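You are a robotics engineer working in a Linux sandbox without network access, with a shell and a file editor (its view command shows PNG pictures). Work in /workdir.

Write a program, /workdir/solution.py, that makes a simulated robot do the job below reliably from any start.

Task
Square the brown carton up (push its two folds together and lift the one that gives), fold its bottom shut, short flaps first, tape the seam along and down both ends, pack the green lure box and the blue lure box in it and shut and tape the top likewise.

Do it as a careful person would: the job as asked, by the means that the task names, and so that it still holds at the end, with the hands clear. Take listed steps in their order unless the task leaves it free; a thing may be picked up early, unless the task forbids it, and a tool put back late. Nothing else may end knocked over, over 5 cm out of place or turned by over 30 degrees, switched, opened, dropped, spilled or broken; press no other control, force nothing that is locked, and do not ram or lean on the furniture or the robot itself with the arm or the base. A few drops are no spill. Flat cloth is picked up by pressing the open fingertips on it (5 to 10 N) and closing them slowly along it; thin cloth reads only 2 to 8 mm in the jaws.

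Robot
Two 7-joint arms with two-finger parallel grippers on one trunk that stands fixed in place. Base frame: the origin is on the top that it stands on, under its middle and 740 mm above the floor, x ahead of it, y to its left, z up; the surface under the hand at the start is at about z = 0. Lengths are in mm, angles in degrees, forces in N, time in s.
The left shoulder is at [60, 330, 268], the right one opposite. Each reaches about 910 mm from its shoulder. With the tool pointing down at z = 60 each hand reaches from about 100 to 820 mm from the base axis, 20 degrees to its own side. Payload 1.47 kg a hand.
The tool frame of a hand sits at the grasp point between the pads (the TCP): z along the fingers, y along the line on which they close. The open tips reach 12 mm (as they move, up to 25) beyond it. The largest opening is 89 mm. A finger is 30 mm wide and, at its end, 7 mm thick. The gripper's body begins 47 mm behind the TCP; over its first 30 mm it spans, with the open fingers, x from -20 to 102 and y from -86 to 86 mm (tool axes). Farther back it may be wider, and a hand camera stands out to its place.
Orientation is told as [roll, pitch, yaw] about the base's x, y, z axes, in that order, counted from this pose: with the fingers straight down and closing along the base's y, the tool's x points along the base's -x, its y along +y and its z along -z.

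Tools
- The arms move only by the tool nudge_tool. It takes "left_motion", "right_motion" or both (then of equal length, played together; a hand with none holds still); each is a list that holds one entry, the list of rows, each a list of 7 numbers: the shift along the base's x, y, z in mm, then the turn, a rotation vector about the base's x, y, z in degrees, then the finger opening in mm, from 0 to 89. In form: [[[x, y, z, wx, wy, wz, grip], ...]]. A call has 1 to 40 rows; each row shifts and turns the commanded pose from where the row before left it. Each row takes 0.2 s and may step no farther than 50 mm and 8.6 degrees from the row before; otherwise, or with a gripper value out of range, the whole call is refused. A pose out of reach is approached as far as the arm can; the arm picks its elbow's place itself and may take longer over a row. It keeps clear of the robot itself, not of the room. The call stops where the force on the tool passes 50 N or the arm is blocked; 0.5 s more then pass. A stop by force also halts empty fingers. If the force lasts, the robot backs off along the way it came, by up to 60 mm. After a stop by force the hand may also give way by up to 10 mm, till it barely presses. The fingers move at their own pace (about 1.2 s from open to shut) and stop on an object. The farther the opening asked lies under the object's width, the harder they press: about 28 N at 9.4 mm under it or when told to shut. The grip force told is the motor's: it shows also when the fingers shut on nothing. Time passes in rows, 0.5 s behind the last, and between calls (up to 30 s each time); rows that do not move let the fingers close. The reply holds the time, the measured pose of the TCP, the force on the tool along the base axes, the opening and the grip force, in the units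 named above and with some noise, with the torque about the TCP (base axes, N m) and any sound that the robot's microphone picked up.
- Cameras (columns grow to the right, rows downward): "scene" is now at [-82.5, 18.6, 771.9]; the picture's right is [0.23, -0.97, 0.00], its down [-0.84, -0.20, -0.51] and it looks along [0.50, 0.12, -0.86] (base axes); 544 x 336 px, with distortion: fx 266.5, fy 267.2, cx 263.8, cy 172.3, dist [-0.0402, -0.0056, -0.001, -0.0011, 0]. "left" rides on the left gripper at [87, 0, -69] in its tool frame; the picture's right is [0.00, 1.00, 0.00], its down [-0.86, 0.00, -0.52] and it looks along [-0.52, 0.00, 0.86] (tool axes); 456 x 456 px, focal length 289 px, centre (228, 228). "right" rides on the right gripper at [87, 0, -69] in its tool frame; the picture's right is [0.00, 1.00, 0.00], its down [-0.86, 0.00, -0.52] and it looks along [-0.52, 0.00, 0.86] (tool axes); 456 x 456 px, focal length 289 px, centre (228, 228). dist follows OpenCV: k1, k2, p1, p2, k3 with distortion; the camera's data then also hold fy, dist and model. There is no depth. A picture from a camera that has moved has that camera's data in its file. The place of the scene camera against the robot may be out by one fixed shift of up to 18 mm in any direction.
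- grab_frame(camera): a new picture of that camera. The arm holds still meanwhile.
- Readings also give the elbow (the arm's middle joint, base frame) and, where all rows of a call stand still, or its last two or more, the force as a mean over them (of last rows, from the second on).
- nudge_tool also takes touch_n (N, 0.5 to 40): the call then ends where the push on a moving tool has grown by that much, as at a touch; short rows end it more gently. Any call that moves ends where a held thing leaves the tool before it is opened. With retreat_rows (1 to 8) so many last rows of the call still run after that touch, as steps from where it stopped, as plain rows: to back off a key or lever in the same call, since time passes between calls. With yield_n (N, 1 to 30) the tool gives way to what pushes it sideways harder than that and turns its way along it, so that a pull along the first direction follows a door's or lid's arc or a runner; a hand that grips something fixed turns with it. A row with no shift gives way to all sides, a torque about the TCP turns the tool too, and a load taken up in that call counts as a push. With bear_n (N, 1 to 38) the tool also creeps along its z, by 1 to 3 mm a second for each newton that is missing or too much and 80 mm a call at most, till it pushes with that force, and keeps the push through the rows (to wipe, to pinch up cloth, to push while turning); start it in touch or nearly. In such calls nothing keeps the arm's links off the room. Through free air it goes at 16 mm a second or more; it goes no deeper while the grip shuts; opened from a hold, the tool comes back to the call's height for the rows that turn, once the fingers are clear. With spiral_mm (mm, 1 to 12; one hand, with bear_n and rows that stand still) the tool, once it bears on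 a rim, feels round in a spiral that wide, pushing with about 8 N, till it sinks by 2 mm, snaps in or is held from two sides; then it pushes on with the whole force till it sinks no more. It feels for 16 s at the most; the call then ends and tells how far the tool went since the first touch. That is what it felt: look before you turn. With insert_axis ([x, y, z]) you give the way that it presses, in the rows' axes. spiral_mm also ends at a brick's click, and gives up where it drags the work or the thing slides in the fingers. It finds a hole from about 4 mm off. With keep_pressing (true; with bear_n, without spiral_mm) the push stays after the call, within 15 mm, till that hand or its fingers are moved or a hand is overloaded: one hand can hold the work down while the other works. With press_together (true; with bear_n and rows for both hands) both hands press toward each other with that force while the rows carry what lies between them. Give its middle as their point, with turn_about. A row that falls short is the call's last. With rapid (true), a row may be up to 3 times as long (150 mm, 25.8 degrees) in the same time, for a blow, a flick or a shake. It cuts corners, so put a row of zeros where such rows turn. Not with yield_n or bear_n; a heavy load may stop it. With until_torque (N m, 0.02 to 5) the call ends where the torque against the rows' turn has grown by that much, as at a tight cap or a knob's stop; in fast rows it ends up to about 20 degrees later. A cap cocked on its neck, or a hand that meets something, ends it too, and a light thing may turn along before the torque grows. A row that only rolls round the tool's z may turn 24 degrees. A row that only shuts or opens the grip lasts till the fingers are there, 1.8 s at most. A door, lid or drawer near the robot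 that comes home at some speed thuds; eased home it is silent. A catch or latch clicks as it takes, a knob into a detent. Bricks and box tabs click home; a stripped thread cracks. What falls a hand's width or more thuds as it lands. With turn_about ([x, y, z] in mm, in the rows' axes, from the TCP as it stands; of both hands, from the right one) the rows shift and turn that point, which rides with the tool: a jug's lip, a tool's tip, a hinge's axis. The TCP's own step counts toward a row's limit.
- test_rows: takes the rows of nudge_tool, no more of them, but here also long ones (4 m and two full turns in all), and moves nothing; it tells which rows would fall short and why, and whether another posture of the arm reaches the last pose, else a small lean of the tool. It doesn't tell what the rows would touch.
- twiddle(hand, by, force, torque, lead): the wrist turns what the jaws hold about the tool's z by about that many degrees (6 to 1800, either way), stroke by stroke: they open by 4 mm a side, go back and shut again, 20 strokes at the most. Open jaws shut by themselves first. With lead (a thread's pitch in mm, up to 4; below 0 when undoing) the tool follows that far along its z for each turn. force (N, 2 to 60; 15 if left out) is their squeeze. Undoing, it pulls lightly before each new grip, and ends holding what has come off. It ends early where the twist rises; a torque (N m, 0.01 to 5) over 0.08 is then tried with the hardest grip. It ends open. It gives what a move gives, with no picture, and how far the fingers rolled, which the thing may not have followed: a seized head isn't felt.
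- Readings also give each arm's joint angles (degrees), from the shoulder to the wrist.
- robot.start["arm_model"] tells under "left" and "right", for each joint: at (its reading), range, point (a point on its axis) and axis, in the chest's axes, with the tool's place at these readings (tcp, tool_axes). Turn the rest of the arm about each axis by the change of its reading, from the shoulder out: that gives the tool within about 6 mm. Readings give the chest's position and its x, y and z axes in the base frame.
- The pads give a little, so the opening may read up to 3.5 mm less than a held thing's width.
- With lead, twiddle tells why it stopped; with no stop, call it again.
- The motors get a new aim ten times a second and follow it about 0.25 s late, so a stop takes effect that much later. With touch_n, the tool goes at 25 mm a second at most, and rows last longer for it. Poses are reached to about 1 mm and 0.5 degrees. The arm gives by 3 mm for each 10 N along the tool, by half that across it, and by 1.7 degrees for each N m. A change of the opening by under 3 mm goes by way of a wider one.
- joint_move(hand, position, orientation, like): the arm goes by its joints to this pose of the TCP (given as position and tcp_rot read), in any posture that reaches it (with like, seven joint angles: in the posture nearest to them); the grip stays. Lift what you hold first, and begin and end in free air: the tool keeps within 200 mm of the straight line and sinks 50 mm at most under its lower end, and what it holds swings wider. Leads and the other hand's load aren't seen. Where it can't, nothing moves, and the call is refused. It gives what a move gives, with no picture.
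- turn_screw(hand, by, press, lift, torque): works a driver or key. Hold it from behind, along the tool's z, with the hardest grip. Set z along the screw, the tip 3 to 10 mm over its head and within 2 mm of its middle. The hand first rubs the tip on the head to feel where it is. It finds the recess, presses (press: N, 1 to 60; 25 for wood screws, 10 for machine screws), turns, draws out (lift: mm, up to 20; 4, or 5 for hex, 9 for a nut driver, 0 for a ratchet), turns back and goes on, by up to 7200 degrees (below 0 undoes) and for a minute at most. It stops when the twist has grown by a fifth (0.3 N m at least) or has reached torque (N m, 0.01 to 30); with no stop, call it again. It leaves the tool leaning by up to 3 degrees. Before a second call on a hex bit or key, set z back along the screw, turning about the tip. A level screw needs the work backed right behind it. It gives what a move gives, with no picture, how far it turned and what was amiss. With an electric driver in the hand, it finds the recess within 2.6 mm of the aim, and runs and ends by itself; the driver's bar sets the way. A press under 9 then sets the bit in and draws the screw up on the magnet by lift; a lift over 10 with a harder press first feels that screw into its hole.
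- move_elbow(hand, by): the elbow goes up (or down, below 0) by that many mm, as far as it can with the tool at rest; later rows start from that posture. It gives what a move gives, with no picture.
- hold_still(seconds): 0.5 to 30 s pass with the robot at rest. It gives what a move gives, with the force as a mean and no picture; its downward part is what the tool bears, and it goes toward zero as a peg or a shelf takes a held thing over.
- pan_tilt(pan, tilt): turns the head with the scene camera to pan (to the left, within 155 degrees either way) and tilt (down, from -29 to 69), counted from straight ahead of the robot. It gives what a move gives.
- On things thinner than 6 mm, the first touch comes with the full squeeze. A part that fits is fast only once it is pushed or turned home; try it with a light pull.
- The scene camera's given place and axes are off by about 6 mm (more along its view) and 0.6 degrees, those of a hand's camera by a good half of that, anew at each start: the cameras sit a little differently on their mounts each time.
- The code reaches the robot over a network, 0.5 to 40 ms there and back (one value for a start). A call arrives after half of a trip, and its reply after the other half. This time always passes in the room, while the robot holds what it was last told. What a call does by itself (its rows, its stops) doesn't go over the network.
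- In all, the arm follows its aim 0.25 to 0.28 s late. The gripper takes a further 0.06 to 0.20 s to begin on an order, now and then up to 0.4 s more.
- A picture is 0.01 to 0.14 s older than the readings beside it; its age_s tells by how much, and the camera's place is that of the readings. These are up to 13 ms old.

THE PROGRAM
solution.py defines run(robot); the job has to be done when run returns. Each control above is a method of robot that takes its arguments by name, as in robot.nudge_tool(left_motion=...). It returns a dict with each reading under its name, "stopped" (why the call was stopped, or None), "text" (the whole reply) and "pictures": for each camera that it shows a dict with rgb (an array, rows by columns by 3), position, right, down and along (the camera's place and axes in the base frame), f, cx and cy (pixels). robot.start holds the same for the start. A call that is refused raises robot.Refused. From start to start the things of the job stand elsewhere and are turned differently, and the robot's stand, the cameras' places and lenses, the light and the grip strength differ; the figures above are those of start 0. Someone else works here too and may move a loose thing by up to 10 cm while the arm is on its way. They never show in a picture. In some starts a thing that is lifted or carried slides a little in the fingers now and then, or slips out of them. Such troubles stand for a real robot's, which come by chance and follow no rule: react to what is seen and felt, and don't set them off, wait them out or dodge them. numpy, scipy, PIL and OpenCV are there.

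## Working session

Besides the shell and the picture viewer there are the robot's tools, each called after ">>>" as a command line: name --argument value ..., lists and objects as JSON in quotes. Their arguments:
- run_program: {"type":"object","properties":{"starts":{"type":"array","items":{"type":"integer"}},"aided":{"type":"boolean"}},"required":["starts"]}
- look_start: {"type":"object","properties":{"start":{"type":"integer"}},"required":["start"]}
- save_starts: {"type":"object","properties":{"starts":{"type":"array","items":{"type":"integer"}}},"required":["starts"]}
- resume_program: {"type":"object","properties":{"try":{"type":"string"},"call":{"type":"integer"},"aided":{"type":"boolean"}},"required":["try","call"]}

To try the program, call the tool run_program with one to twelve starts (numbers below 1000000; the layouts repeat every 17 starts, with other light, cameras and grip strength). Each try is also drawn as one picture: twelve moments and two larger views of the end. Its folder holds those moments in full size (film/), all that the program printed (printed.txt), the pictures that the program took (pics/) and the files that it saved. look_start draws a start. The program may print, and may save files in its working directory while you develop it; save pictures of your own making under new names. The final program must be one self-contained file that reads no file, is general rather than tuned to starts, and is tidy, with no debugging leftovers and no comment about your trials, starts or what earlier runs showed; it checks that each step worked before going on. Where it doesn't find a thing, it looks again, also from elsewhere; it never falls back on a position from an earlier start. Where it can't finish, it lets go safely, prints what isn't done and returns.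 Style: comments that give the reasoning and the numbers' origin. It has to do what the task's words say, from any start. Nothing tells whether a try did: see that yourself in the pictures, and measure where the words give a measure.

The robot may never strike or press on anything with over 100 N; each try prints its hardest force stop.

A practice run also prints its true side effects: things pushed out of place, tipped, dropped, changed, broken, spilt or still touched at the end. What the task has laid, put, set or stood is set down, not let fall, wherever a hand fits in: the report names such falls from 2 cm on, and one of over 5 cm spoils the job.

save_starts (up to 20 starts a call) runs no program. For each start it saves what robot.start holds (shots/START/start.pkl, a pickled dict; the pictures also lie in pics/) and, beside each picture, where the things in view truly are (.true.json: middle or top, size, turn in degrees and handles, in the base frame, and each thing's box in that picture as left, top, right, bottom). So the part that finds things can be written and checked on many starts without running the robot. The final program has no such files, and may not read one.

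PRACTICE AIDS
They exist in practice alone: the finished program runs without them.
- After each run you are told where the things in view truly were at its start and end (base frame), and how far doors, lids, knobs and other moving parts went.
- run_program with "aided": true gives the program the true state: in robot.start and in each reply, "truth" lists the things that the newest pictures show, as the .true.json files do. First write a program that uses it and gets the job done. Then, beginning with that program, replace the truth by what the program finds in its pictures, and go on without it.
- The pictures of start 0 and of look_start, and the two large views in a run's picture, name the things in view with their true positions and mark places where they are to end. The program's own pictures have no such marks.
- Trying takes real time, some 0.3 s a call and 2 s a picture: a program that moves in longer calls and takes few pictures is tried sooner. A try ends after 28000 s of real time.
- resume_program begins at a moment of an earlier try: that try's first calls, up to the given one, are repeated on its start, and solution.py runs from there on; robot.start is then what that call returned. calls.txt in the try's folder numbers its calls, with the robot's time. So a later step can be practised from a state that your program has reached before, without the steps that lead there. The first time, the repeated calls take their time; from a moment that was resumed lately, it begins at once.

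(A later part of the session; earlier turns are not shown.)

```bash
cd /workdir; ls; ls dev src; wc -l src/*.py; cat dev/b
```

```text
__pycache__
dev
pics
runs
shots
solution.py
src
src_063
src_067
src_077
start0
v
dev:
b
c1.py
crop
ds.py
e1.py
e10.py
e11.py
e12.py
e13.py
e14.py
e14b.py
e15.py
e16.py
e17.py
e18.py
e19.py
e2.py
e20.py
e21.py
e22.py
e23.py
e24.py
e25.py
e26.py
e27.py
e28.py
e29.py
e3.py
e30.py
e4.py
e5.py
e6.py
e7.py
e8.py
e9.py
ed.py
fake.py
ff
g1.py
g2.py
g3.py
g4.py
g5.py
g6.py
g7.py
g8.py
h_abort.py
h_cycles.py
h_drop.py
h_film.py
h_gunfilm.py
h_laid.py
h_noleaf.py
h_push.py
h_stop.py
h_tails.py
harness.py
kin.py
last
lg
lib0.py
mk.sh
mont.py
mv.py
off.py
ov.py
plan.py
pr
scan.py
sm
sp.py
t.py
t1.py
t10.py
t11.py
t12.py
t13.py
t14.py
t15.py
t16.py
t17.py
t18.py
t19.py
t2.py
t20.py
t21.py
t22.py
t23.py
t24.py
t25.py
t26.py
t27.py
t28.py
t29.py
t3.py
t4.py
t5.py
t6.py
t7.py
t8.py
t9.py
tails.py
truth_eyes.py
vis0.py
vt.py
why.py
x1.py
x2.py

src:
a_geom.py
b_arm.py
c_eyes.py
d_job.py
e_run.py
   241 src/a_geom.py
   317 src/b_arm.py
   522 src/c_eyes.py
   897 src/d_job.py
    18 src/e_run.py
  1995 total
#!/bin/bash
# b first last call0 [extra files]: build solution.py (FROM=run for resumes)
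cd /workdir; f=$1; l=$2; c=$3; shift 3
( cat src/a_geom.py src/b_arm.py src/c_eyes.py src/d_job.py src/e_run.py dev/harness.py; for x in "$@"; do cat dev/$x; done; echo "FIRST,LAST,CALL0,FROM=$f,$l,$c,'$FROM'" ) > solution.py; python3 -m py_compile solution.py && echo ok
```

```bash
cd /workdir; cat src/a_geom.py src/b_arm.py
```

```text
"""Square up a flat carton, tape its bottom, pack two lure boxes and tape its top.

Lengths are in mm, angles in degrees and forces in N, all in the robot's base frame.
A pose is a pair (TCP, matrix whose columns are the tool's axes).
"""
import contextlib
import itertools
import re

import cv2
import numpy as np
from scipy.spatial.transform import Rotation

X, Y, Z = np.eye(3)
LEFT, RIGHT = HANDS = ('left', 'right')
SIDE = {LEFT: 1, RIGHT: -1}
OTHER = {LEFT: RIGHT, RIGHT: LEFT}
TOOL_DOWN = np.diag([-1., 1., -1.])       # the attitude that roll, pitch and yaw count from

# The carton, as measured with the hand cameras.
LONG, SHORT, CARD = 220., 150., 4.        # inside lengths of its walls; thickness of the card
FLAP = 76.                                # from a flap's crease to its edge
LONG_CREASE, SHORT_CREASE = 43.3, 39.3    # the flaps' creases, from the middle of the walls
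HALF_OPEN = LONG_CREASE + FLAP            # height of that middle when it stands on open flaps
HALF_SHUT = LONG_CREASE + CARD / 2        # and when it stands on shut ones
END = LONG / 2 + CARD                     # from the middle to the outside of an end wall
FLAT = LONG + SHORT                       # from fold to fold while it is flat
# How far the upper flaps (the short ones, the far one, the near one) are folded in at each stage.
OPEN, SHORT_IN, AJAR, SHUT = (0, 0, 0), (80, 0, 0), (87, 45, 45), (90, 90, 90)
LURE_BOX = np.array([165., 50., 32.])
LURES = ('green', 'blue')

# The tape gun lies on its side. Its axes: a from handle to roller, c up, b = c x a; the origin is
# on the bench under the middle of its outline.
ROLL_AT, ROLL_RADIUS, HUB_RADIUS, ROLL_TOP = np.array([37., 10., 0.]), 56., 38., 54.
KNOB_RADIUS = 14.                         # it stands 4 mm proud of the hub, over the centre of mass
ROLLER_AT, ROLLER_RADIUS = np.array([141., -50., 29.]), 12.5
HANDLE_AT, HANDLE_SIZE = np.array([-88., -17., 29.]), np.array([126., 22., 30.])
GUN_BALLS = [(141, -50, 29, 28), (100, -30, 29, 35), (34, 10, 29, 62), (-70, -17, 29, 20),
             (-110, -17, 29, 20), (-145, -17, 29, 20)]     # middles and radii that cover it
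GUN_GRASP = np.array([-51., -17., 31.5])  # as near to the roll as the fingers fit
# The fingers slant along the handle, so that the wrist is above the gun while taping. At 47 degrees
# the handle's end meets the palm, which keeps the gun's weight from turning it any farther.
GUN_SLANT = 45.5
GUN_END = np.array([-130., -17., 29.])    # pinched here, the handle's end swings past the palm
# How it can come to rest, as (slope, roll): on its plate, upside down, on roll and roller, on roll and
# handle, on its back, and leaning on something.
ON_PLATE, _, ON_ROLLER, *_ = RESTING = [(0, 0), (-4, 180), (48, -90), (-21, -90), (0, 90), (35, -45), (35, -135)]

# Places chosen so that both arms reach all that they must with room to spare.
SQUARING_FOLD = np.array([320., 105., 0.])    # the flat carton's left fold
DRAG_AT = 130.                                # from there to the fingers that slide it
WORK_PLACE = np.array([300., -35., 0.])       # the standing carton, its long side along y


class Trouble(Exception):
    """A step did not do what it should."""


class OutOfReach(Trouble):
    """No posture of the arm suits a move."""


def vec(*values):
    return np.array(values, float)


def unit(v):
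    return np.asarray(v, float) / np.linalg.norm(v)


def cos(angle):
    return np.cos(np.radians(angle))


def sin(angle):
    return np.sin(np.radians(angle))


def wrap(angle, period=360):
    return (angle + period / 2) % period - period / 2


def heading(yaw):
    return vec(cos(yaw), sin(yaw), 0)


def yaw_of(v):
    return np.degrees(np.arctan2(v[1], v[0]))


def level(point, z=0.):
    return vec(point[0], point[1], z)


def rot(axis, angle):
    return cv2.Rodrigues(unit(axis) * np.radians(angle))[0]


def turn_between(start, end):
    return Rotation.from_matrix(end @ start.T).as_rotvec(degrees=True)


def attitude(along, camera):
    """Tool axes with the fingers along one direction and the camera toward another."""
    z = unit(along)
    x = unit(camera - z * (camera @ z))
    return np.column_stack([x, np.cross(z, x), z])


def upright(camera, lean=0.):
    """Fingers down; the wrist leans toward the camera's side, or away from it when below 0."""
    return attitude(-Z * cos(lean) - camera * sin(lean), camera)


def looking_down(place, side):
    """The pose that puts the hand's camera at a place, looking straight down, on that side of the fingers."""
    axes = upright(side, -31.2)
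    return place - axes @ vec(87, 0, -69), axes


def gun_axes(forward):
    return np.column_stack([forward, np.cross(Z, forward), Z])


def gun_attitude(yaw, slope, roll):
    """The gun's axes with its nose sloping down, rolled about its handle."""
    return rot(Z, yaw) @ rot(Y, slope) @ rot(X, roll)


def gun_in_hand(slant, grasp):
    """The gun's origin and axes in the frame of the tool that holds it so."""
    axes = upright(X, -slant).T
    return -axes @ grasp, axes


def tip_length(opening):
    """How far the tips reach beyond the TCP: 12.2 when open, and they swing on 55 mm links."""
    return 12.2 + np.sqrt(55 ** 2 - (35.5 - (89 - opening) / 2) ** 2) - 42.


def on_tips(point, axes, opening=0.):
    """The pose that puts the fingertips' leading edge at a point below them. Tips are 30 wide."""
    edge = -15 * np.clip(axes[2, 0] / sin(3), -1, 1)
    return point - axes @ vec(edge, 0, tip_length(opening)), axes


def shifted(pose, by):
    return pose[0] + by, pose[1]


def backed_off(pose, distance):
    return shifted(pose, -pose[1][:, 2] * distance)


def swung(pose, pivot, turn):
    return pivot + turn @ (pose[0] - pivot), turn @ pose[1]


def steps_between(start, end, step, turn):
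    shift, angle = np.linalg.norm(end[0] - start[0]), np.linalg.norm(turn_between(start[1], end[1]))
    return max(1, int(np.ceil(max(shift / step, angle / turn) - 1e-6)))


def blend(start, end, count):
    """So many evenly spaced poses, the last of which is the end."""
    turn = np.radians(turn_between(start[1], end[1]))
    return [(start[0] + (end[0] - start[0]) * t, cv2.Rodrigues(turn * t)[0] @ start[1])
            for t in np.arange(1, count + 1) / count]


def block_distance(points, block):
    """Distance of points from a block (middle, axes, half sizes); below 0 inside it."""
    middle, axes, half = block
    beyond = np.abs((points - middle) @ axes) - half
    return np.linalg.norm(np.maximum(beyond, 0), axis=-1) + np.minimum(beyond.max(axis=-1), 0)


def block_corners(block):
    middle, axes, half = block
    return middle + (np.array(list(itertools.product((-1, 1), repeat=3))) * half) @ axes.T


def block_between(low, high):
    return (vec(*low) + high) / 2, np.eye(3), (vec(*high) - low) / 2


class Carton:
    """The standing carton: its middle on the bench, its long direction (to the left), its waist's height."""

    def __init__(self, middle, along, waist, skew=0., flaps=OPEN):
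        self.middle, self.along, self.waist, self.skew, self.flaps = level(middle), unit(level(along)), waist, skew, flaps
        self.ahead = np.cross(self.along, Z)
        self.across = rot(Z, -skew) @ self.ahead       # the way its end walls run
        self.top = waist + HALF_SHUT

    def in_place(self):
        return np.linalg.norm(self.middle - WORK_PLACE) < 25 and self.along @ Y > cos(8)

    def at(self, ahead, along, height):
        return self.middle + self.ahead * ahead + self.along * along + Z * height

    def block(self):
        top = self.top + FLAP * cos(min(self.flaps))
        return self.at(0, 0, top / 2), np.column_stack([self.ahead, self.along, Z]), vec(SHORT / 2 + CARD, END, top / 2)

    def on_flap(self, outward, axes, angle, radius, opening=0., aside=0.):
        """The pose in which the fingertips touch an upper flap from outside, folded in by an angle.

        radius counts from the crease to the tips' inner edge, which keeps its place on the card and so does
        not drag the carton. aside counts along the crease (to the left on a long flap, ahead on a short one)."""
        if abs(outward @ self.along) > .5:
            crease = self.at(aside, 0, self.waist + SHORT_CREASE) + outward * (LONG + CARD) / 2
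        else:
            crease = self.at(0, aside, self.waist + LONG_CREASE) + outward * (SHORT + CARD) / 2
        up, out = Z * cos(angle) - outward * sin(angle), Z * sin(angle) + outward * cos(angle)
        tips = np.array([axes @ vec(x, y * (7 + opening / 2), tip_length(opening)) for x in (-15, 15) for y in (-1, 1)])
        tcp = crease + up * radius - axes @ vec(-15 * np.sign(axes[:, 0] @ outward), 0, tip_length(opening))
        return tcp + out * (CARD / 2 - ((tcp + tips - crease) @ out).min()), axes


def lure_block(middle, along):
    return level(middle, max(middle[2], LURE_BOX[2] / 2)), np.column_stack([along, np.cross(Z, along), Z]), LURE_BOX / 2


def flat_block(fold, across):
    """The flat carton from the middle of its left fold and the direction from its right fold to that."""
    return (level(fold - across * FLAT / 2, 6), np.column_stack([np.cross(across, Z), across, Z]),
            vec(HALF_OPEN, FLAT / 2, 6))


def rim(block):
    """Points round a lying block's outline, 10 mm over the bench."""
    t = np.linspace(-1, 1, 13)
    square = np.vstack([np.column_stack([t, 0 * t + side, 0 * t]) for side in (-1, 1)])
    points = block[0] + (np.vstack([square, square[:, [1, 0, 2]]]) * block[2]) @ block[1].T
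    return points * vec(1, 1, 0) + Z * 10


def gap_between(one, other):
    return min(block_distance(rim(one), other).min(), block_distance(level(other[0], 10), one))

# ---------------------------------------------------------------------------------------------
# Arms and room
# ---------------------------------------------------------------------------------------------

# What the arms keep out of, measured with the head camera and widened to hold wherever it stands.
ROOM = [block_between(*corners) for corners in (
    ((-900, -900, -200), (900, 900, 0)),        # the bench
    ((-900, -900, 0), (900, -685, 1200)),       # the wall on the right
    ((485, -900, 630), (900, 900, 665)),        # the shelf
    ((500, 30, 0), (900, 480, 70)),             # the baskets
    ((500, -900, 0), (900, -400, 125)),
    ((380, 250, 0), (500, 440, 60)),            # the socks
    ((365, -900, 0), (500, -615, 62)),
    ((-100, -45, 0), (20, 45, 130)))]           # the foot of the head's mast
ROOM.append((vec(620, -170, 75), rot(Y, 36), vec(100, 270, 165)))     # the leaning leaflet
ROOM.append((vec(-58, 0, 400), rot(Y, -4), vec(36, 32, 420)))         # the head's mast

# Balls (link, share of its length, sideways offset, radius) that cover the upper arm and the forearm's two parts.
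# The robot's own guard keeps 20 mm farther off the shoulder than its housing reaches.
ARM_BALLS = np.array([[0, 0, -20, 70], [0, 0, 62, 74], [0, .4, 55, 62], [0, .5, 0, 52], [0, .75, 0, 52], [0, 1, 0, 52],
                      [1, 0, -76, 52], [1, .7, -58, 50], [1, 0, 0, 52], [1, 1, 0, 50],
                      [2, .3, 0, 45], [2, .5, -45, 32], [2, .75, -60, 30], [2, 1, -45, 42], [2, 1, 25, 45]])
# Balls (x, y, z in the tool's axes, radius) that cover the wrist, the gripper and its camera.
HAND_BALLS = np.array([[0, 0, -260, 48], [0, 0, -215, 48], [0, 0, -170, 48], [0, 0, -130, 48],
                       [0, 0, -90, 42], [0, 45, -75, 35], [0, -45, -75, 35], [85, 0, -80, 27],
                       [-40, 0, -105, 25]], float)
FINGER_BALLS = np.array([[0, 30, -5, 27], [0, -30, -5, 27]], float)
NO_LOAD = np.empty((0, 4))
# Joint angles that keep each arm out of the other's way and of the head camera's view of the work.
REST = {LEFT: vec(36, -58, -35, 133, -29, 98, 10), RIGHT: vec(15, -38, -30, 126, -17, 87, -8)}
LEAST_MARGIN = -3.     # the balls and blocks are all a little too large
HOLD_FORCE = 25.       # at a friction of 0.3, enough to hold the carton against the tape gun's push


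class Arm:
    """One arm's kinematics, for many postures (rows of seven angles) at once."""

    def __init__(self, model, chest, side):
        self.zero = np.radians(model['at'])
        self.low, self.high = np.array(model['range'], float).T
        self.axes = np.array([unit(axis) for axis in model['axis']])
        self.cross = np.array([np.cross(np.eye(3), axis) for axis in self.axes])
        points = np.vstack([model['point'], model['tcp']]) + chest
        self.base, self.links = points[0], np.diff(points, axis=0)
        u, _, v = np.linalg.svd(np.array(model['tool_axes'], float).T)
        self.tool = u @ v
        self.to_bend = -230 * np.sign(self.links[3] @ self.axes[4])     # the forearm is cranked
        straight = self.forward(np.zeros((1, 7)))[3][0]
        self.sideways = -side * np.sign(straight[1::2] @ straight[1])   # the left arm's angles are mirrored
        # Postures to search from: elbow up and forearm ahead.
        self.seeds = np.random.RandomState(0).uniform([-70, -50, -80, 70, -70, 30, -170],
                                                      [90, 40, 80, 160, 70, 110, 170], (48, 7))

    def forward(self, postures):
        """TCP, tool axes, and a point on each joint with its axis."""
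        angles = (np.radians(postures) - self.zero)[..., None, None]
        turns = np.eye(3) + np.sin(angles) * self.cross + (1 - np.cos(angles)) * (self.cross @ self.cross)
        for joint in range(1, 7):
            turns[:, joint] = turns[:, joint - 1] @ turns[:, joint]
        points = self.base + np.cumsum(np.einsum('nkij,kj->nki', turns, self.links), axis=1)
        joints = np.concatenate([np.broadcast_to(self.base, (len(points), 1, 3)), points[:, :6]], axis=1)
        return points[:, 6], turns[:, 6] @ self.tool, joints, np.einsum('nkij,kj->nki', turns, self.axes)

    def solve(self, pose, postures, rounds):
        """Least change of the postures that reaches a pose, as the arm's own control moves it."""
        for _ in range(rounds):
            tcp, tool, joints, axes = self.forward(postures)
            turn = Rotation.from_matrix(pose[1] @ tool.transpose(0, 2, 1)).as_rotvec()
            miss = np.hstack([pose[0] - tcp, 200 * turn])       # a radian counts as 200 mm
            error = np.linalg.norm(miss, axis=1)
            miss *= (80 / np.maximum(error, 80))[:, None]
            jacobian = np.concatenate([np.cross(axes, tcp[:, None] - joints), 200 * axes], axis=2)
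            damped = np.linalg.solve(jacobian.transpose(0, 2, 1) @ jacobian + 60 * np.eye(6), miss[..., None])
            postures = np.clip(postures + np.degrees(jacobian @ damped)[..., 0], self.low, self.high)
        return postures, error

    def balls(self, postures, extra=None):
        """Middles and radii of balls that cover the arm from the shoulder to the hand."""
        tcp, tool, joints, axes = self.forward(postures)
        bend = joints[:, 4] + axes[:, 4] * self.to_bend
        starts = np.stack([joints[:, 1], joints[:, 3], bend], axis=1)
        ends = np.stack([joints[:, 2], bend, joints[:, 4]], axis=1)
        link = ARM_BALLS[:, 0].astype(int)
        middles = (starts[:, link] + (ends - starts)[:, link] * ARM_BALLS[:, 1:2]
                   + (axes[:, 1::2] * self.sideways[:, None])[:, link] * ARM_BALLS[:, 2:3])
        hand = HAND_BALLS if extra is None else np.vstack([HAND_BALLS, extra])
        middles = np.concatenate([middles, tcp[:, None] + hand[:, :3] @ tool.transpose(0, 2, 1)], axis=1)
        return middles, np.r_[ARM_BALLS[:, 3], hand[:, 3]]

    def clearance(self, postures, blocks, balls=None, extra=None):
        """The least gap to some blocks and balls, to the robot's two pedestals and to its own shoulder."""
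        middles, radii = self.balls(postures, extra)
        gap = np.min([block_distance(middles, block) for block in blocks], axis=0)
        fore = np.count_nonzero(ARM_BALLS[:, 0] < 2) + 2        # only what lies beyond can meet its own arm
        for side, first in ((1, fore), (-1, 0)):
            nearest = np.clip(middles * Z, 0, 270) + level(self.base * vec(1, side, 1))
            gap[:, first:] = np.minimum(gap, np.linalg.norm(middles - nearest, axis=2) - 62)[:, first:]
        own = np.linalg.norm(middles[:, fore:, None] - middles[:, None, :3], axis=3) - 58
        gap[:, fore:] = np.minimum(gap[:, fore:], own.min(axis=2))
        gap[:, :2] = 999        # the shoulder only turns on the spot
        if balls is not None:
            away = np.linalg.norm(middles[:, :, None] - balls[0], axis=3) - balls[1]
            gap = np.minimum(gap, away.min(axis=2))
        return (gap - radii).min(axis=1)

    def postures_for(self, poses, present, balls=None, blocks=()):
        """Postures at the first pose from which the arm can run through the rest, and their margins."""
        starts, error = self.solve(poses[0], np.vstack([present, self.seeds]), 45)
        starts = starts[(error < .5) & (starts[:, 5] > -10) & (np.abs(starts[:, [2, 4]]) < 125).all(axis=1)]
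        postures, margin = starts, np.full(len(starts), 999.)
        path = [poses[0]] + [pose for a, b in zip(poses, poses[1:])
                             for pose in blend(a, b, steps_between(a, b, 35, 10))]
        for pose in path if len(starts) else ():
            before = postures
            postures, error = self.solve(pose, postures, 4)
            to_limit = np.minimum(postures - self.low, self.high - postures).min(axis=1)
            jump = np.abs(postures - before).max(axis=1)        # large near a singular posture
            # A degree to a joint's end counts as 3 mm of room.
            margin = np.min([margin, 3 * to_limit, 110 - 2.5 * jump, np.where(error < 2, 999, -999),
                             self.clearance(postures, ROOM + list(blocks), balls)], axis=0)
        return starts, margin

    def route_margin(self, start, ends, blocks, balls, extra):
        """Room along the joints' straight way to each end posture; its very ends count for less."""
        t = np.linspace(0, 1, 15)[1:]
        way = (start + (ends - start)[:, None] * t[:, None]).reshape(-1, 7)
        gap = self.clearance(way, blocks, balls, extra).reshape(len(ends), -1)
        here = self.clearance(start[None], blocks, balls, extra)
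        grace = np.maximum(20 - here, 0) * (1 - t) ** 2 + np.maximum(20 - gap[:, -1:], 0) * t ** 2
        # joint_move refuses ways that stray 200 mm from the straight line or sink by 50 mm.
        tcp = self.forward(way)[0].reshape(len(ends), -1, 3)
        first, last = self.forward(start[None])[0][0], tcp[:, -1:]
        line = last - first
        along = np.clip(((tcp - first) * line).sum(axis=2) / ((line ** 2).sum(axis=2) + 1e-6), 0, 1)
        stray = np.linalg.norm(tcp - first - along[..., None] * line, axis=2)
        sink = np.minimum(first[2], last[..., 2]) - tcp[..., 2]
        return np.min([gap + grace, 195 - stray, 3 * (48 - sink)], axis=0).min(axis=1)


def rows_through(poses, opening):
    return [[*map(float, b[0] - a[0]), *map(float, turn_between(a[1], b[1])), float(opening)]
            for a, b in zip(poses, poses[1:])]


class Rig:
    """The robot's controls, with the commanded poses kept and the replies checked."""

    def __init__(self, robot):
        self.robot, self.last = robot, dict(robot.start)
        chest = vec(*self.last['chest position'])
        self.arm = {hand: Arm(self.last['arm_model'][hand], chest, SIDE[hand]) for hand in HANDS}
        self.pose = {hand: self.measured(hand) for hand in HANDS}
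        self.opening = {hand: min(self.width(hand), 89.) for hand in HANDS}
        self.load = {hand: NO_LOAD for hand in HANDS}               # balls round what a hand holds
        self.things = {}                                            # blocks round what lies about
        self.sounds = []

    def measured(self, hand):
        turn = Rotation.from_euler('xyz', self.last[hand + '_tcp_rot'], degrees=True)
        return vec(*self.last[hand + '_position']), turn.as_matrix() @ TOOL_DOWN

    def force(self, hand):
        return vec(*self.last[hand + '_wrist_force'])

    def width(self, hand):
        return self.last[hand + '_width']

    def holds(self, hand):
        return self.opening[hand] == 0 and self.width(hand) > 1.5

    def posture(self, hand):
        return vec(*self.last[hand + '_joint angles'])

    def balls(self, hand):
        middles, radii = self.arm[hand].balls(self.posture(hand)[None], np.vstack([FINGER_BALLS, self.load[hand]]))
        return middles[0], radii

    def call(self, control, **arguments):
        reply = getattr(self.robot, control)(**arguments)
        self.last.update(reply)
        for heard in re.findall(r'^heard: (.*)$', reply['text'], re.M):
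            self.sounds += heard.split(', ')
        return reply

    def wait(self, seconds):
        self.call('hold_still', seconds=seconds)

    def move(self, paths, step=40., grip=None, settle=0, **options):
        """Run hands through equally long lists of poses. Tells whether a touch ended the move.

        grip gives new openings; settle adds rows at rest, over which the force is averaged."""
        self.opening.update(grip or {})
        ways = {hand: [self.pose[hand]] for hand in paths}
        for ends in zip(*paths.values()):
            count = max(steps_between(way[-1], end, step, 8.) for way, end in zip(ways.values(), ends))
            for way, end in zip(ways.values(), ends):
                way += blend(way[-1], end, count)
        ways = {hand: way[1:] + way[-1:] * settle for hand, way in ways.items()}
        while any(ways.values()):
            motions = {hand + '_motion': [rows_through([self.pose[hand]] + way[:40], self.opening[hand])]
                       for hand, way in ways.items()}
            reply = self.call('nudge_tool', **motions, **options)
            stop, short = reply['stopped'], 'out of reach' in reply['text']
            if not stop and not short:
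                self.pose.update({hand: way[:40][-1] for hand, way in ways.items()})
                ways = {hand: way[40:] for hand, way in ways.items()}
                continue
            self.pose.update({hand: self.measured(hand) for hand in (HANDS if stop else paths)})
            if stop and 'as was asked' in stop:
                return True
            slipped = re.search(r'row (\d+) \((left|right) hand\): the held thing left', stop or '')
            if slipped and not len(self.load[slipped[2]]):
                # A flap that slid out from between empty fingers is no loss: go on from that row.
                rest = {hand: way[min(int(slipped[1]), len(way) - 1):] for hand, way in ways.items()}
                return self.move(rest, step, **options)
            raise Trouble(stop or 'a pose is out of reach')
        self.check_loads()
        return False

    def check_loads(self):
        for hand in HANDS:
            if len(self.load[hand]) and not self.holds(hand):
                raise Trouble(f'what the {hand} hand held has slipped out')

    def go(self, hand, *poses, grip=None, **options):
        return self.move({hand: list(poses)}, grip=None if grip is None else {hand: grip}, **options)

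    def shift(self, hand, by, **options):
        return self.go(hand, shifted(self.pose[hand], by), **options)

    def set_grip(self, **openings):
        self.move({hand: [self.pose[hand]] for hand in openings}, grip=openings)

    def press(self, hand, direction, force, stiffness, most, free=np.zeros(3)):
        """Advance by small steps till the hand pushes with a force; free is what it reads in the air.

        Unlike a stop by touch, this leaves the other hand's push as it is. Tells the way gone."""
        gone = 0.
        for _ in range(20):
            missing = force + (self.force(hand) - free) @ direction
            if abs(missing) < 1 + .1 * force:
                return gone
            step = float(np.clip(missing / stiffness, -6, 6))
            gone += step
            if abs(gone) > most:
                break
            self.shift(hand, direction * step, step=3, settle=3)
        raise Trouble(f'the {hand} hand finds nothing firm to press on')

    def hold_down(self, hand, most):
        """Bear on the carton. The arm yields sideways as it does, at 2 N a mm; that push is taken out
        again, for it would use up the carton's friction on the bench."""
        self.press(hand, -Z, HOLD_FORCE, 3, most)
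        self.shift(hand, level(self.force(hand)) / 2, settle=2)

    def margin(self, hand, poses, blocks=()):
        """The best margin with which a hand could run through these poses."""
        return self.arm[hand].postures_for(poses, self.posture(hand), self.balls(OTHER[hand]), blocks)[1].max(initial=-999)

    def reaches(self, hand, poses):
        """The robot's own word on whether a hand can run through these poses from where it is."""
        rows = rows_through([self.pose[hand], *poses], self.opening[hand])
        return 'every row is in reach' in self.robot.test_rows(**{hand + '_motion': [rows]})['text']

    def travel(self, hand, poses, mind_other=True):
        """Go through free air to the first pose, in a posture that suits the others as well."""
        other = self.balls(OTHER[hand]) if mind_other else None
        ends, margins = self.arm[hand].postures_for(poses, self.posture(hand), other)
        if margins.max(initial=-999) < LEAST_MARGIN:
            raise OutOfReach(f'the {hand} hand cannot reach {np.round(poses[0][0])}')
        good = margins >= min(margins.max() - 8, 30)
        self.assume(hand, ends[good], margins[good])

    def rest(self, *hands):
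        for hand in hands:
            if np.abs(self.posture(hand) - REST[hand]).max() > 6:
                self.assume(hand, REST[hand][None])

    def assume(self, hand, ends, margins=0):
        """Move by the joints, clear of everything, into the best of some postures."""
        arm, other = self.arm[hand], self.balls(OTHER[hand])
        blocks, extra = ROOM + list(self.things.values()), np.vstack([FINGER_BALLS, self.load[hand]])
        chance = np.random.RandomState(1)
        for refusals in range(8):
            start = self.posture(hand)
            rooms = arm.route_margin(start, ends, blocks, other, extra)
            pick = (3 * np.minimum(rooms, 25) + .5 * np.minimum(margins, 50) - .06 * np.abs(ends - start).sum(axis=1)).argmax()
            end, room = ends[pick], -999 if refusals % 2 else rooms[pick]
            route = [end]
            if room < 12:
                # Go round by way of a posture between the two with the hand raised or drawn in.
                between = (start + end) / 2
                vias = between + chance.uniform(-1, 1, (150, 7)) * vec(35, 30, 30, 30, 30, 30, 40) * (1 + refusals / 6)
                vias = np.clip(vias, arm.low + 10, arm.high - 10)
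                rooms = np.min([arm.clearance(vias, blocks, other, extra)] + [
                    arm.route_margin(posture, vias, blocks, other, extra) for posture in (start, end)], axis=0)
                pick = (np.minimum(rooms, 30) - .02 * np.abs(vias - between).sum(axis=1)).argmax()
                if rooms[pick] > room:
                    room, route = rooms[pick], [vias[pick], end]
            if room >= LEAST_MARGIN and all(self.joint_move(hand, posture) for posture in route):
                return
        raise Trouble(f'the {hand} hand has no free way')

    def joint_move(self, hand, posture):
        """Tells whether the robot's own guard let the arm go."""
        tcp, tool = [part[0] for part in self.arm[hand].forward(posture[None])[:2]]
        angles = Rotation.from_matrix(tool @ TOOL_DOWN.T).as_euler('xyz', degrees=True)
        try:
            reply = self.call('joint_move', hand=hand, position=tcp.tolist(), orientation=angles.tolist(), like=posture.tolist())
        except self.robot.Refused:
            return False
        self.pose.update({each: self.measured(each) for each in (HANDS if reply['stopped'] else [hand])})
        if reply['stopped']:
            raise Trouble(reply['stopped'])
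        self.check_loads()
        return True
```

```bash
cd /workdir; cat src/c_eyes.py | head -290
```

```text
# ---------------------------------------------------------------------------------------------
# Seeing: each thing is found by fitting its outline to the pixels of its colour
# ---------------------------------------------------------------------------------------------

FREE_BENCH = (-45, -680), (495, 395)      # within these corners only the job's things and two socks lie
USUAL_BENCH = vec(.12, -.17)              # its tint under these lamps
LOOKOUTS = [(LEFT, vec(230, 200, 430)), (LEFT, vec(300, -35, 500)), (RIGHT, vec(250, -250, 430)), (RIGHT, vec(230, -480, 430))]
NOT_CARTON = ('gun', *LURES)              # the roll and the labels look a little like card
SKEWS = (-45, -25, 0, 25, 45)
BALL = np.array([unit(v) for v in itertools.product((-1, 0, 1), repeat=3) if any(v)]) * 1.05


def ramp(values, low, high):
    return np.clip((values - low) / (high - low), 0, 1).astype(np.float32)


def ring(middle, radius):
    return middle + radius * np.array([heading(angle) for angle in range(0, 360, 15)])


def sleeve(skew=0., short=0., far=0., near=0., lower=0.):
    """The corners of the carton's walls and flaps about its middle, with the walls upright.

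    The upper flaps are folded in by the angles short, far and near, and the lower ones by lower."""
    across = rot(Z, -skew) @ X
    panels = []
    for side in (1, -1):
        for middle, run, crease, angle in ((across * side * SHORT / 2, Y * LONG / 2, LONG_CREASE, far if side > 0 else near),
                                           (Y * side * LONG / 2, across * SHORT / 2, SHORT_CREASE, short)):
            out = unit(np.cross(run, Z))
            out *= np.sign(out @ middle)
            bend = [middle + out * CARD / 2 + Z * crease * up for up in (-1, 1)]
            edge = [at + FLAP * (Z * up * cos(fold) - out * sin(fold)) for at, up, fold in zip(bend, (-1, 1), (lower, angle))]
            for one, other in ((edge[0], bend[0]), bend, (bend[1], edge[1])):
                thick = unit(np.cross(run, other - one)) * CARD / 2
                panels.append([end + a * run + b * thick for end in (one, other) for a in (-1, 1) for b in (-1, 1)])
    return np.array(panels)


def standing_shape(x, y, yaw, skew, waist, flaps):
    return sleeve(skew, *flaps, 90 * (waist < HALF_OPEN)) @ rot(Z, yaw - 90).T + vec(x, y, waist)


def lying_shape(x, y, yaw, opened):
    """On a long wall, with the left fold at x, y."""
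    fold = rot(Z, opened - 90) @ X * -SHORT / 2 + Y * LONG / 2
    across = heading(yaw)
    return (sleeve(90 - opened) - fold) @ np.array([Z, across, np.cross(Z, across)]) + vec(x, y, CARD)


def red_parts(origin, axes, underside=False):
    """The gun's hub and handle. On its underside, a steel plate covers a > -40 where b < 25."""
    hub, handle = ring(ROLL_AT + Z * ROLL_TOP, HUB_RADIUS), block_corners((HANDLE_AT, np.eye(3), HANDLE_SIZE / 2))
    if underside:
        hub[:, 1], hub[:, 2], handle[:, 0] = np.maximum(hub[:, 1], 25), 3, np.minimum(handle[:, 0], -40)
    return [origin + part @ axes.T for part in (hub, handle)]


class View:
    """One picture without lens distortion. Its tints are the log ratios of red and blue to green."""

    def __init__(self, picture):
        rgb = picture['rgb'].astype(np.float32)
        self.position = vec(*picture['position'])
        self.axes = np.array([picture[axis] for axis in ('right', 'down', 'along')], float)
        self.focal = vec(picture['f'], picture.get('fy', picture['f']))
        self.centre = vec(picture['cx'], picture['cy'])
        if 'dist' in picture:
            lens = np.vstack([np.column_stack([np.diag(self.focal), self.centre - .5]), Z])
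            rgb = cv2.undistort(rgb, lens, vec(*picture['dist']))
        if rgb.shape[0] > 400:      # a hand's camera is close enough to spare half its pixels
            rgb = cv2.resize(rgb, None, fx=.5, fy=.5, interpolation=cv2.INTER_AREA)
            self.focal, self.centre = self.focal / 2, self.centre / 2
        logs = np.log(rgb + 4)      # the 4 keeps the grain of dark pixels from looking coloured
        self.light, self.tint = logs.mean(axis=2), logs[..., [0, 2]] - logs[..., [1]]
        self.size = np.array(rgb.shape[1::-1])
        self.seen = np.ones_like(self.light)

    def project(self, points):
        local = (points - self.position) @ self.axes.T
        return np.clip(local[..., :2] / np.maximum(local[..., 2:], 10) * self.focal + self.centre, -2000, 2000)

    def on_plane(self, height):
        """Where each pixel's ray meets a level plane."""
        pixels = np.stack(np.meshgrid(*map(np.arange, self.size)), axis=-1) + .5
        rays = (pixels - self.centre) / self.focal @ self.axes[:2] + self.axes[2]
        return self.position + rays * (height - self.position[2]) / np.minimum(rays[..., 2:], -1e-3)

    def over_bench(self, height=0.):
        places = self.on_plane(height)[..., :2]
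        return ((places > FREE_BENCH[0]) & (places < FREE_BENCH[1])).all(axis=-1)

    def sample(self, layer, points):
        """A layer's values at a grid of points."""
        return cv2.remap(layer, (self.project(points) - .5).astype(np.float32), None, cv2.INTER_LINEAR)

    def paint(self, solids, low=(0, 0), high=None, fine=4):
        """How much of each pixel some convex solids cover."""
        size = (self.size if high is None else high) - np.array(low)
        canvas = np.zeros(size[::-1] * fine, np.uint8)
        for solid in solids:
            corners = np.round(((self.project(solid) - low) * fine - .5) * 16).astype(np.int32)
            cv2.fillConvexPoly(canvas, cv2.convexHull(corners), 255, cv2.LINE_8, 4)
        return cv2.resize(canvas, size.tolist(), interpolation=cv2.INTER_AREA).astype(np.float32) / 255

    def hide(self, solids):
        self.seen *= 1 - self.paint([s for s in solids if ((s - self.position) @ self.axes[2]).max() > 30], fine=1)

    def bench_tint(self):
        """The commonest of the paler colours that lie on the bench."""
        samples = self.tint[self.over_bench() & (self.seen > 0) & (self.light > 3.7)]
        samples = samples[(np.abs(samples - USUAL_BENCH) < .25).all(axis=1)]
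        if len(samples) < 500:
            return None
        return np.median(samples[np.abs(samples - np.median(samples, axis=0)).sum(axis=1) < .15], axis=0)

    def sort_colours(self, bench):
        """Against the bench, card reads (0.3, -0.4), the gun (1.1, -0.2), tape (0.5, -1), green
        (-0.4, -0.45) and blue (-0.4, 0.45). Each ramp is centred about half way there."""
        red, blue = np.moveaxis(self.tint - bench, 2, 0)
        # Card in the shade has the tape's tint, but only tape is brighter in red than the bench is.
        glow = self.light + self.tint @ vec(2, -1) / 3 - np.median(self.light[np.hypot(red, blue) < .1].tolist() or 0)
        self.colour = {'card': ramp(np.minimum(2.6 * red, -2 * blue), .2, .6), 'red': ramp(red + blue, .15, .55),
                       'tape': ramp(np.minimum(-blue, 2.5 * red), .5, .75) * ramp(glow, -.1, .15),
                       'green': ramp(np.minimum(-red, .1 - blue), .04, .24), 'blue': ramp(np.minimum(blue, .05 - red), .08, .28)}

    def agreement(self, solids, marked, known):
        """Overlap over union of some solids and the marked pixels near them, as far as these are known.
        It counts for less if most of their corners are out of sight."""
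        painted = self.paint(solids, fine=2)
        near = cv2.dilate(painted, np.ones((15, 15))) * known
        overlap = (np.minimum(painted, marked) * near).sum() / ((np.maximum(painted, marked) * near).sum() + 20)
        return overlap * min(self.sample(self.seen, np.vstack(solids)[None]).mean() / .5, 1)

    def fit(self, shape, start, spread, marked, known, blurs=(6, 3, 1.2)):
        return fit_views([(self, shape, marked, known)], start, spread, blurs)

    def search(self, shape, guesses, spread, marked, known, blob, tries=2):
        """Shift each guess (x, y, ...) onto a blob, and fit the likeliest. Tells the agreement and the values."""
        places = self.on_plane(np.vstack(shape(*guesses[0]))[:, 2].mean())[..., :2].reshape(-1, 2)

        def centred(guess):
            guess = vec(*guess)
            guess[:2] += np.average(places, 0, blob.ravel()) - np.vstack(shape(*guess)).mean(axis=0)[:2]
            painted = self.paint(shape(*guess), fine=1) * self.seen + 1e-9
            guess[:2] += np.clip(np.average(places, 0, blob.ravel()) - np.average(places, 0, painted.ravel()), -60, 60)
            return guess

        guesses = sorted(map(centred, guesses), key=lambda guess: -self.agreement(shape(*guess), marked, known))
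        fits = [self.fit(shape, guess, spread, marked, known) for guess in guesses[:tries]]
        return max(((self.agreement(shape(*values), marked, known), values) for values in fits), key=lambda pair: pair[0])

    def largest(self, marked, height, joined=1):
        """The largest patch of marked pixels over the free bench, and its area in square mm at that height."""
        patches = (marked * self.seen > .5) & self.over_bench(height)
        count, labels = cv2.connectedComponents(cv2.dilate(patches.astype(np.uint8), np.ones((joined, joined))))
        depth = (self.on_plane(height) - self.position) @ self.axes[2]
        areas = np.bincount(labels[patches], depth[patches] ** 3, count) / self.focal.prod() / (self.position[2] - height)
        return (patches & (labels == areas.argmax())).astype(np.float32), areas.max()

    # ----- the things -----

    def card(self):
        """Beyond the free bench, the floor and the leaflet's drawings look like card and tell nothing."""
        # Mixed pixels lean to the brighter bench, which moves an outline in by half a pixel.
        marked = (self.colour['card'] + cv2.dilate(self.colour['card'], cv2.getStructuringElement(cv2.MORPH_CROSS, (3, 3)))) / 2
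        return marked, self.seen * np.where(self.over_bench(), 1, 1 - marked).astype(np.float32)

    def find_lying(self, guesses):
        """guesses are pairs of a yaw and an angle of opening."""
        marked, known = self.card()
        blob, area = self.largest(marked * known, 10)
        if area < 20000:
            return 0, None, None, None
        flat = max(opened for _, opened in guesses) < 10
        score, (x, y, yaw, opened) = self.search(lying_shape, [(0, 0, *guess) for guess in guesses],
                                                 (200, 200, 50, .1 if flat else 30), marked, known, blob, 3)
        fold, across = vec(x, y, 0), heading(yaw)
        if flat and self.slit(fold, across) < self.slit(fold - across * FLAT, -across):
            fold, across = fold - across * FLAT, -across
        return score, fold, across, opened

    def slit(self, fold, across):
        """How dark a line shows between the flaps, a short wall's length from a fold."""
        lengthwise = np.outer(np.r_[-110:-49:5, 50:111:5], np.cross(across, Z))
        points = fold + Z * 13 - np.outer(SHORT + np.arange(-21, 22, 1.5), across)[:, None] + lengthwise
        weights = self.sample(self.seen, points).min(axis=0)
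        profile = self.sample(self.light, points) @ weights / (weights.sum() + 3)
        return ((profile[:-8] + profile[8:]) / 2 - profile[4:-4]).max()

    def find_standing(self, waist, stages, skews=(0,)):
        """The carton with its upper flaps at the likeliest of some stages. A later stage must agree clearly
        better, for card that it leaves unexplained costs nothing where the leaflet lies behind it."""
        marked, known = self.card()
        blob, area = self.largest(marked * known, 0)
        guesses = [(0, 0, yaw, skew) for yaw in range(15, 181, 15) for skew in skews]
        best = 0, None
        for flaps in stages if area > 15000 else ():
            score, (x, y, yaw, skew) = self.search(lambda *values: standing_shape(*values, waist, flaps), guesses,
                                                   (200, 200, 50, 20 if len(skews) > 1 else 1.5), marked, known, blob)
            if score > best[0] + .04:
                best = score, Carton(vec(x, y, 0), heading(yaw % 180), waist, skew, flaps)
        return best

    def lure_near(self, place, yaws, reach):
        """Glare washes a lure box's colour out, so it is found by the straight edges of its top.

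        reach is how far off the place it may lie, along and across itself. Tells the share of
        its rim that shows an edge, its middle and its direction."""
        length, width = (LURE_BOX[:2] / 4).astype(int) * 2      # in cells of 2 mm
        u, v = np.meshgrid(*[2. * np.arange(-half, half + 1) for half in (vec(length, width) + reach) // 2])
        best = []
        for yaw in yaws:
            axes = gun_axes(heading(yaw))
            grid = place + Z * LURE_BOX[2] / 2 + u[..., None] * axes[:, 0] + v[..., None] * axes[:, 1]
            light, seen = self.sample(self.light, grid), self.sample(self.seen, grid)
            shares = []
            for way, window in ((0, (length - 4, 1)), (1, (1, width - 4))):
                # The label's edge lies 2 cells within the box's, and may stand in for it.
                slope = np.abs(np.gradient(cv2.blur(light, (9, 1) if way == 0 else (1, 9)), axis=way))
                edge = cv2.GaussianBlur(ramp(slope, .015, .09) * seen + .3 * (1 - seen), (0, 0), 1)
                edge, apart = cv2.blur(edge, window) + 1e-3, (width, length)[way] // 2
                shares.append(np.sqrt(np.roll(edge, apart, way) * np.roll(edge, -apart, way)))
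            share = (.65 * shares[0] + .35 * shares[1])[width // 2:-width // 2, length // 2:-length // 2]
            row, column = np.unravel_index(share.argmax(), share.shape)
            best.append((share.max(), level(grid[row + width // 2, column + length // 2], place[2]), axes[:, 0]))
        return max(best, key=lambda found: found[0])

    def find_lure(self, name):
        blob, area = self.largest(self.colour[name], LURE_BOX[2], 3)
        if area < 500:
            return 0, None, None
        seed = np.average(self.on_plane(LURE_BOX[2]).reshape(-1, 3), 0, blob.ravel())
        _, middle, along = self.lure_near(level(seed, LURE_BOX[2] / 2), range(0, 180, 5), (66, 20))
        return self.lure_near(middle, yaw_of(along) + np.arange(-4, 5), (8, 8))

    def find_gun(self):
        """The hub is a round red patch; the handle may point any way from there."""
        def shape(x, y, yaw):
            axes = gun_axes(heading(yaw))
            return red_parts(vec(x, y, 0) - axes @ ROLL_AT, axes)

        marked, places = self.colour['red'], self.on_plane(ROLL_TOP)
        depth = cv2.distanceTransform(((marked > .5) & self.over_bench(ROLL_TOP)).astype(np.uint8), cv2.DIST_L2, 5)
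        radius = depth * ((places - self.position) @ self.axes[2]) / self.focal[0]
        hubs = (depth == cv2.dilate(depth, np.ones((9, 9)))) & (radius > HUB_RADIUS / 2) & (places[..., 1] < -100)
        count, _, _, pixels = cv2.connectedComponentsWithStats(cv2.dilate(hubs.astype(np.uint8), np.ones((5, 5))))
        best = 0, None, None
        for column, row in pixels[1:].round().astype(int):
            x, y, _ = places[row, column]
            yaw = max(range(0, 360, 4), key=lambda yaw: self.agreement(shape(x, y, yaw)[1:], marked, self.seen))
            x, y, yaw = self.fit(shape, (x, y, yaw), (50, 50, 30), marked, self.seen, (3, 1.2))
            hub, handle = shape(x, y, yaw)      # a little of the handle must show, or its direction is a guess
            score = min(self.agreement([hub, handle], marked, self.seen), 5 * self.agreement([handle], marked, self.seen))
            if score > best[0]:
                best = score, vec(x, y, 0) - gun_axes(heading(yaw)) @ ROLL_AT, heading(yaw)
        return best


def fit_views(sights, start, spread, blurs):
    """The values for which shape(*values) best covers the marked pixels in some sights (view, shape, marked,
    known), by Gauss-Newton from coarse to fine. spread tells how far each value may lie from its start."""
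    def outlines(values):
        return [view.project(np.vstack(shape(*values))) for view, shape, *_ in sights]

    def miss(values):
        misses = []
        for (view, shape, marked, known), (low, high) in zip(sights, corners):
            window = np.s_[low[1]:high[1], low[0]:high[0]]
            painted = view.paint(shape(*values), low, high, 4 if blur < 2 else 2)
            misses.append(cv2.GaussianBlur((painted - marked[window]) * known[window], (0, 0), blur).ravel())
        return np.concatenate(misses).astype(float)

    start, spread = vec(*start), vec(*spread)
    values = start.copy()
    for blur in blurs:
        corners = []
        for (view, *_), outline in zip(sights, outlines(values)):
            low = np.clip(outline.min(axis=0) - 4 * blur - 4, 0, view.size - 2).astype(int)
            corners.append((low, np.clip(outline.max(axis=0) + 4 * blur + 4, low + 2, view.size).astype(int)))
        # Each value is tried by as much as shifts the outline by half the blur.
        moved = [np.abs(np.vstack(outlines(values + .1 * d)) - np.vstack(outlines(values))).max() for d in np.eye(len(values))]
        steps = np.minimum(.05 * blur / (vec(*moved) + 1e-9), spread)
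        trust = .5 / blur / spread ** 2        # an edge's place is good to about 0.15 pixels
        for turn in range(8):
            if turn % 4 == 0:
                slopes = np.column_stack([miss(values + d) - miss(values - d) for d in np.diag(steps)]) / (2 * steps)
            change = np.linalg.solve(slopes.T @ slopes + np.diag(trust), slopes.T @ miss(values) + trust * (values - start))
            change /= max(np.abs(change / steps).max() / 4, 1)
```

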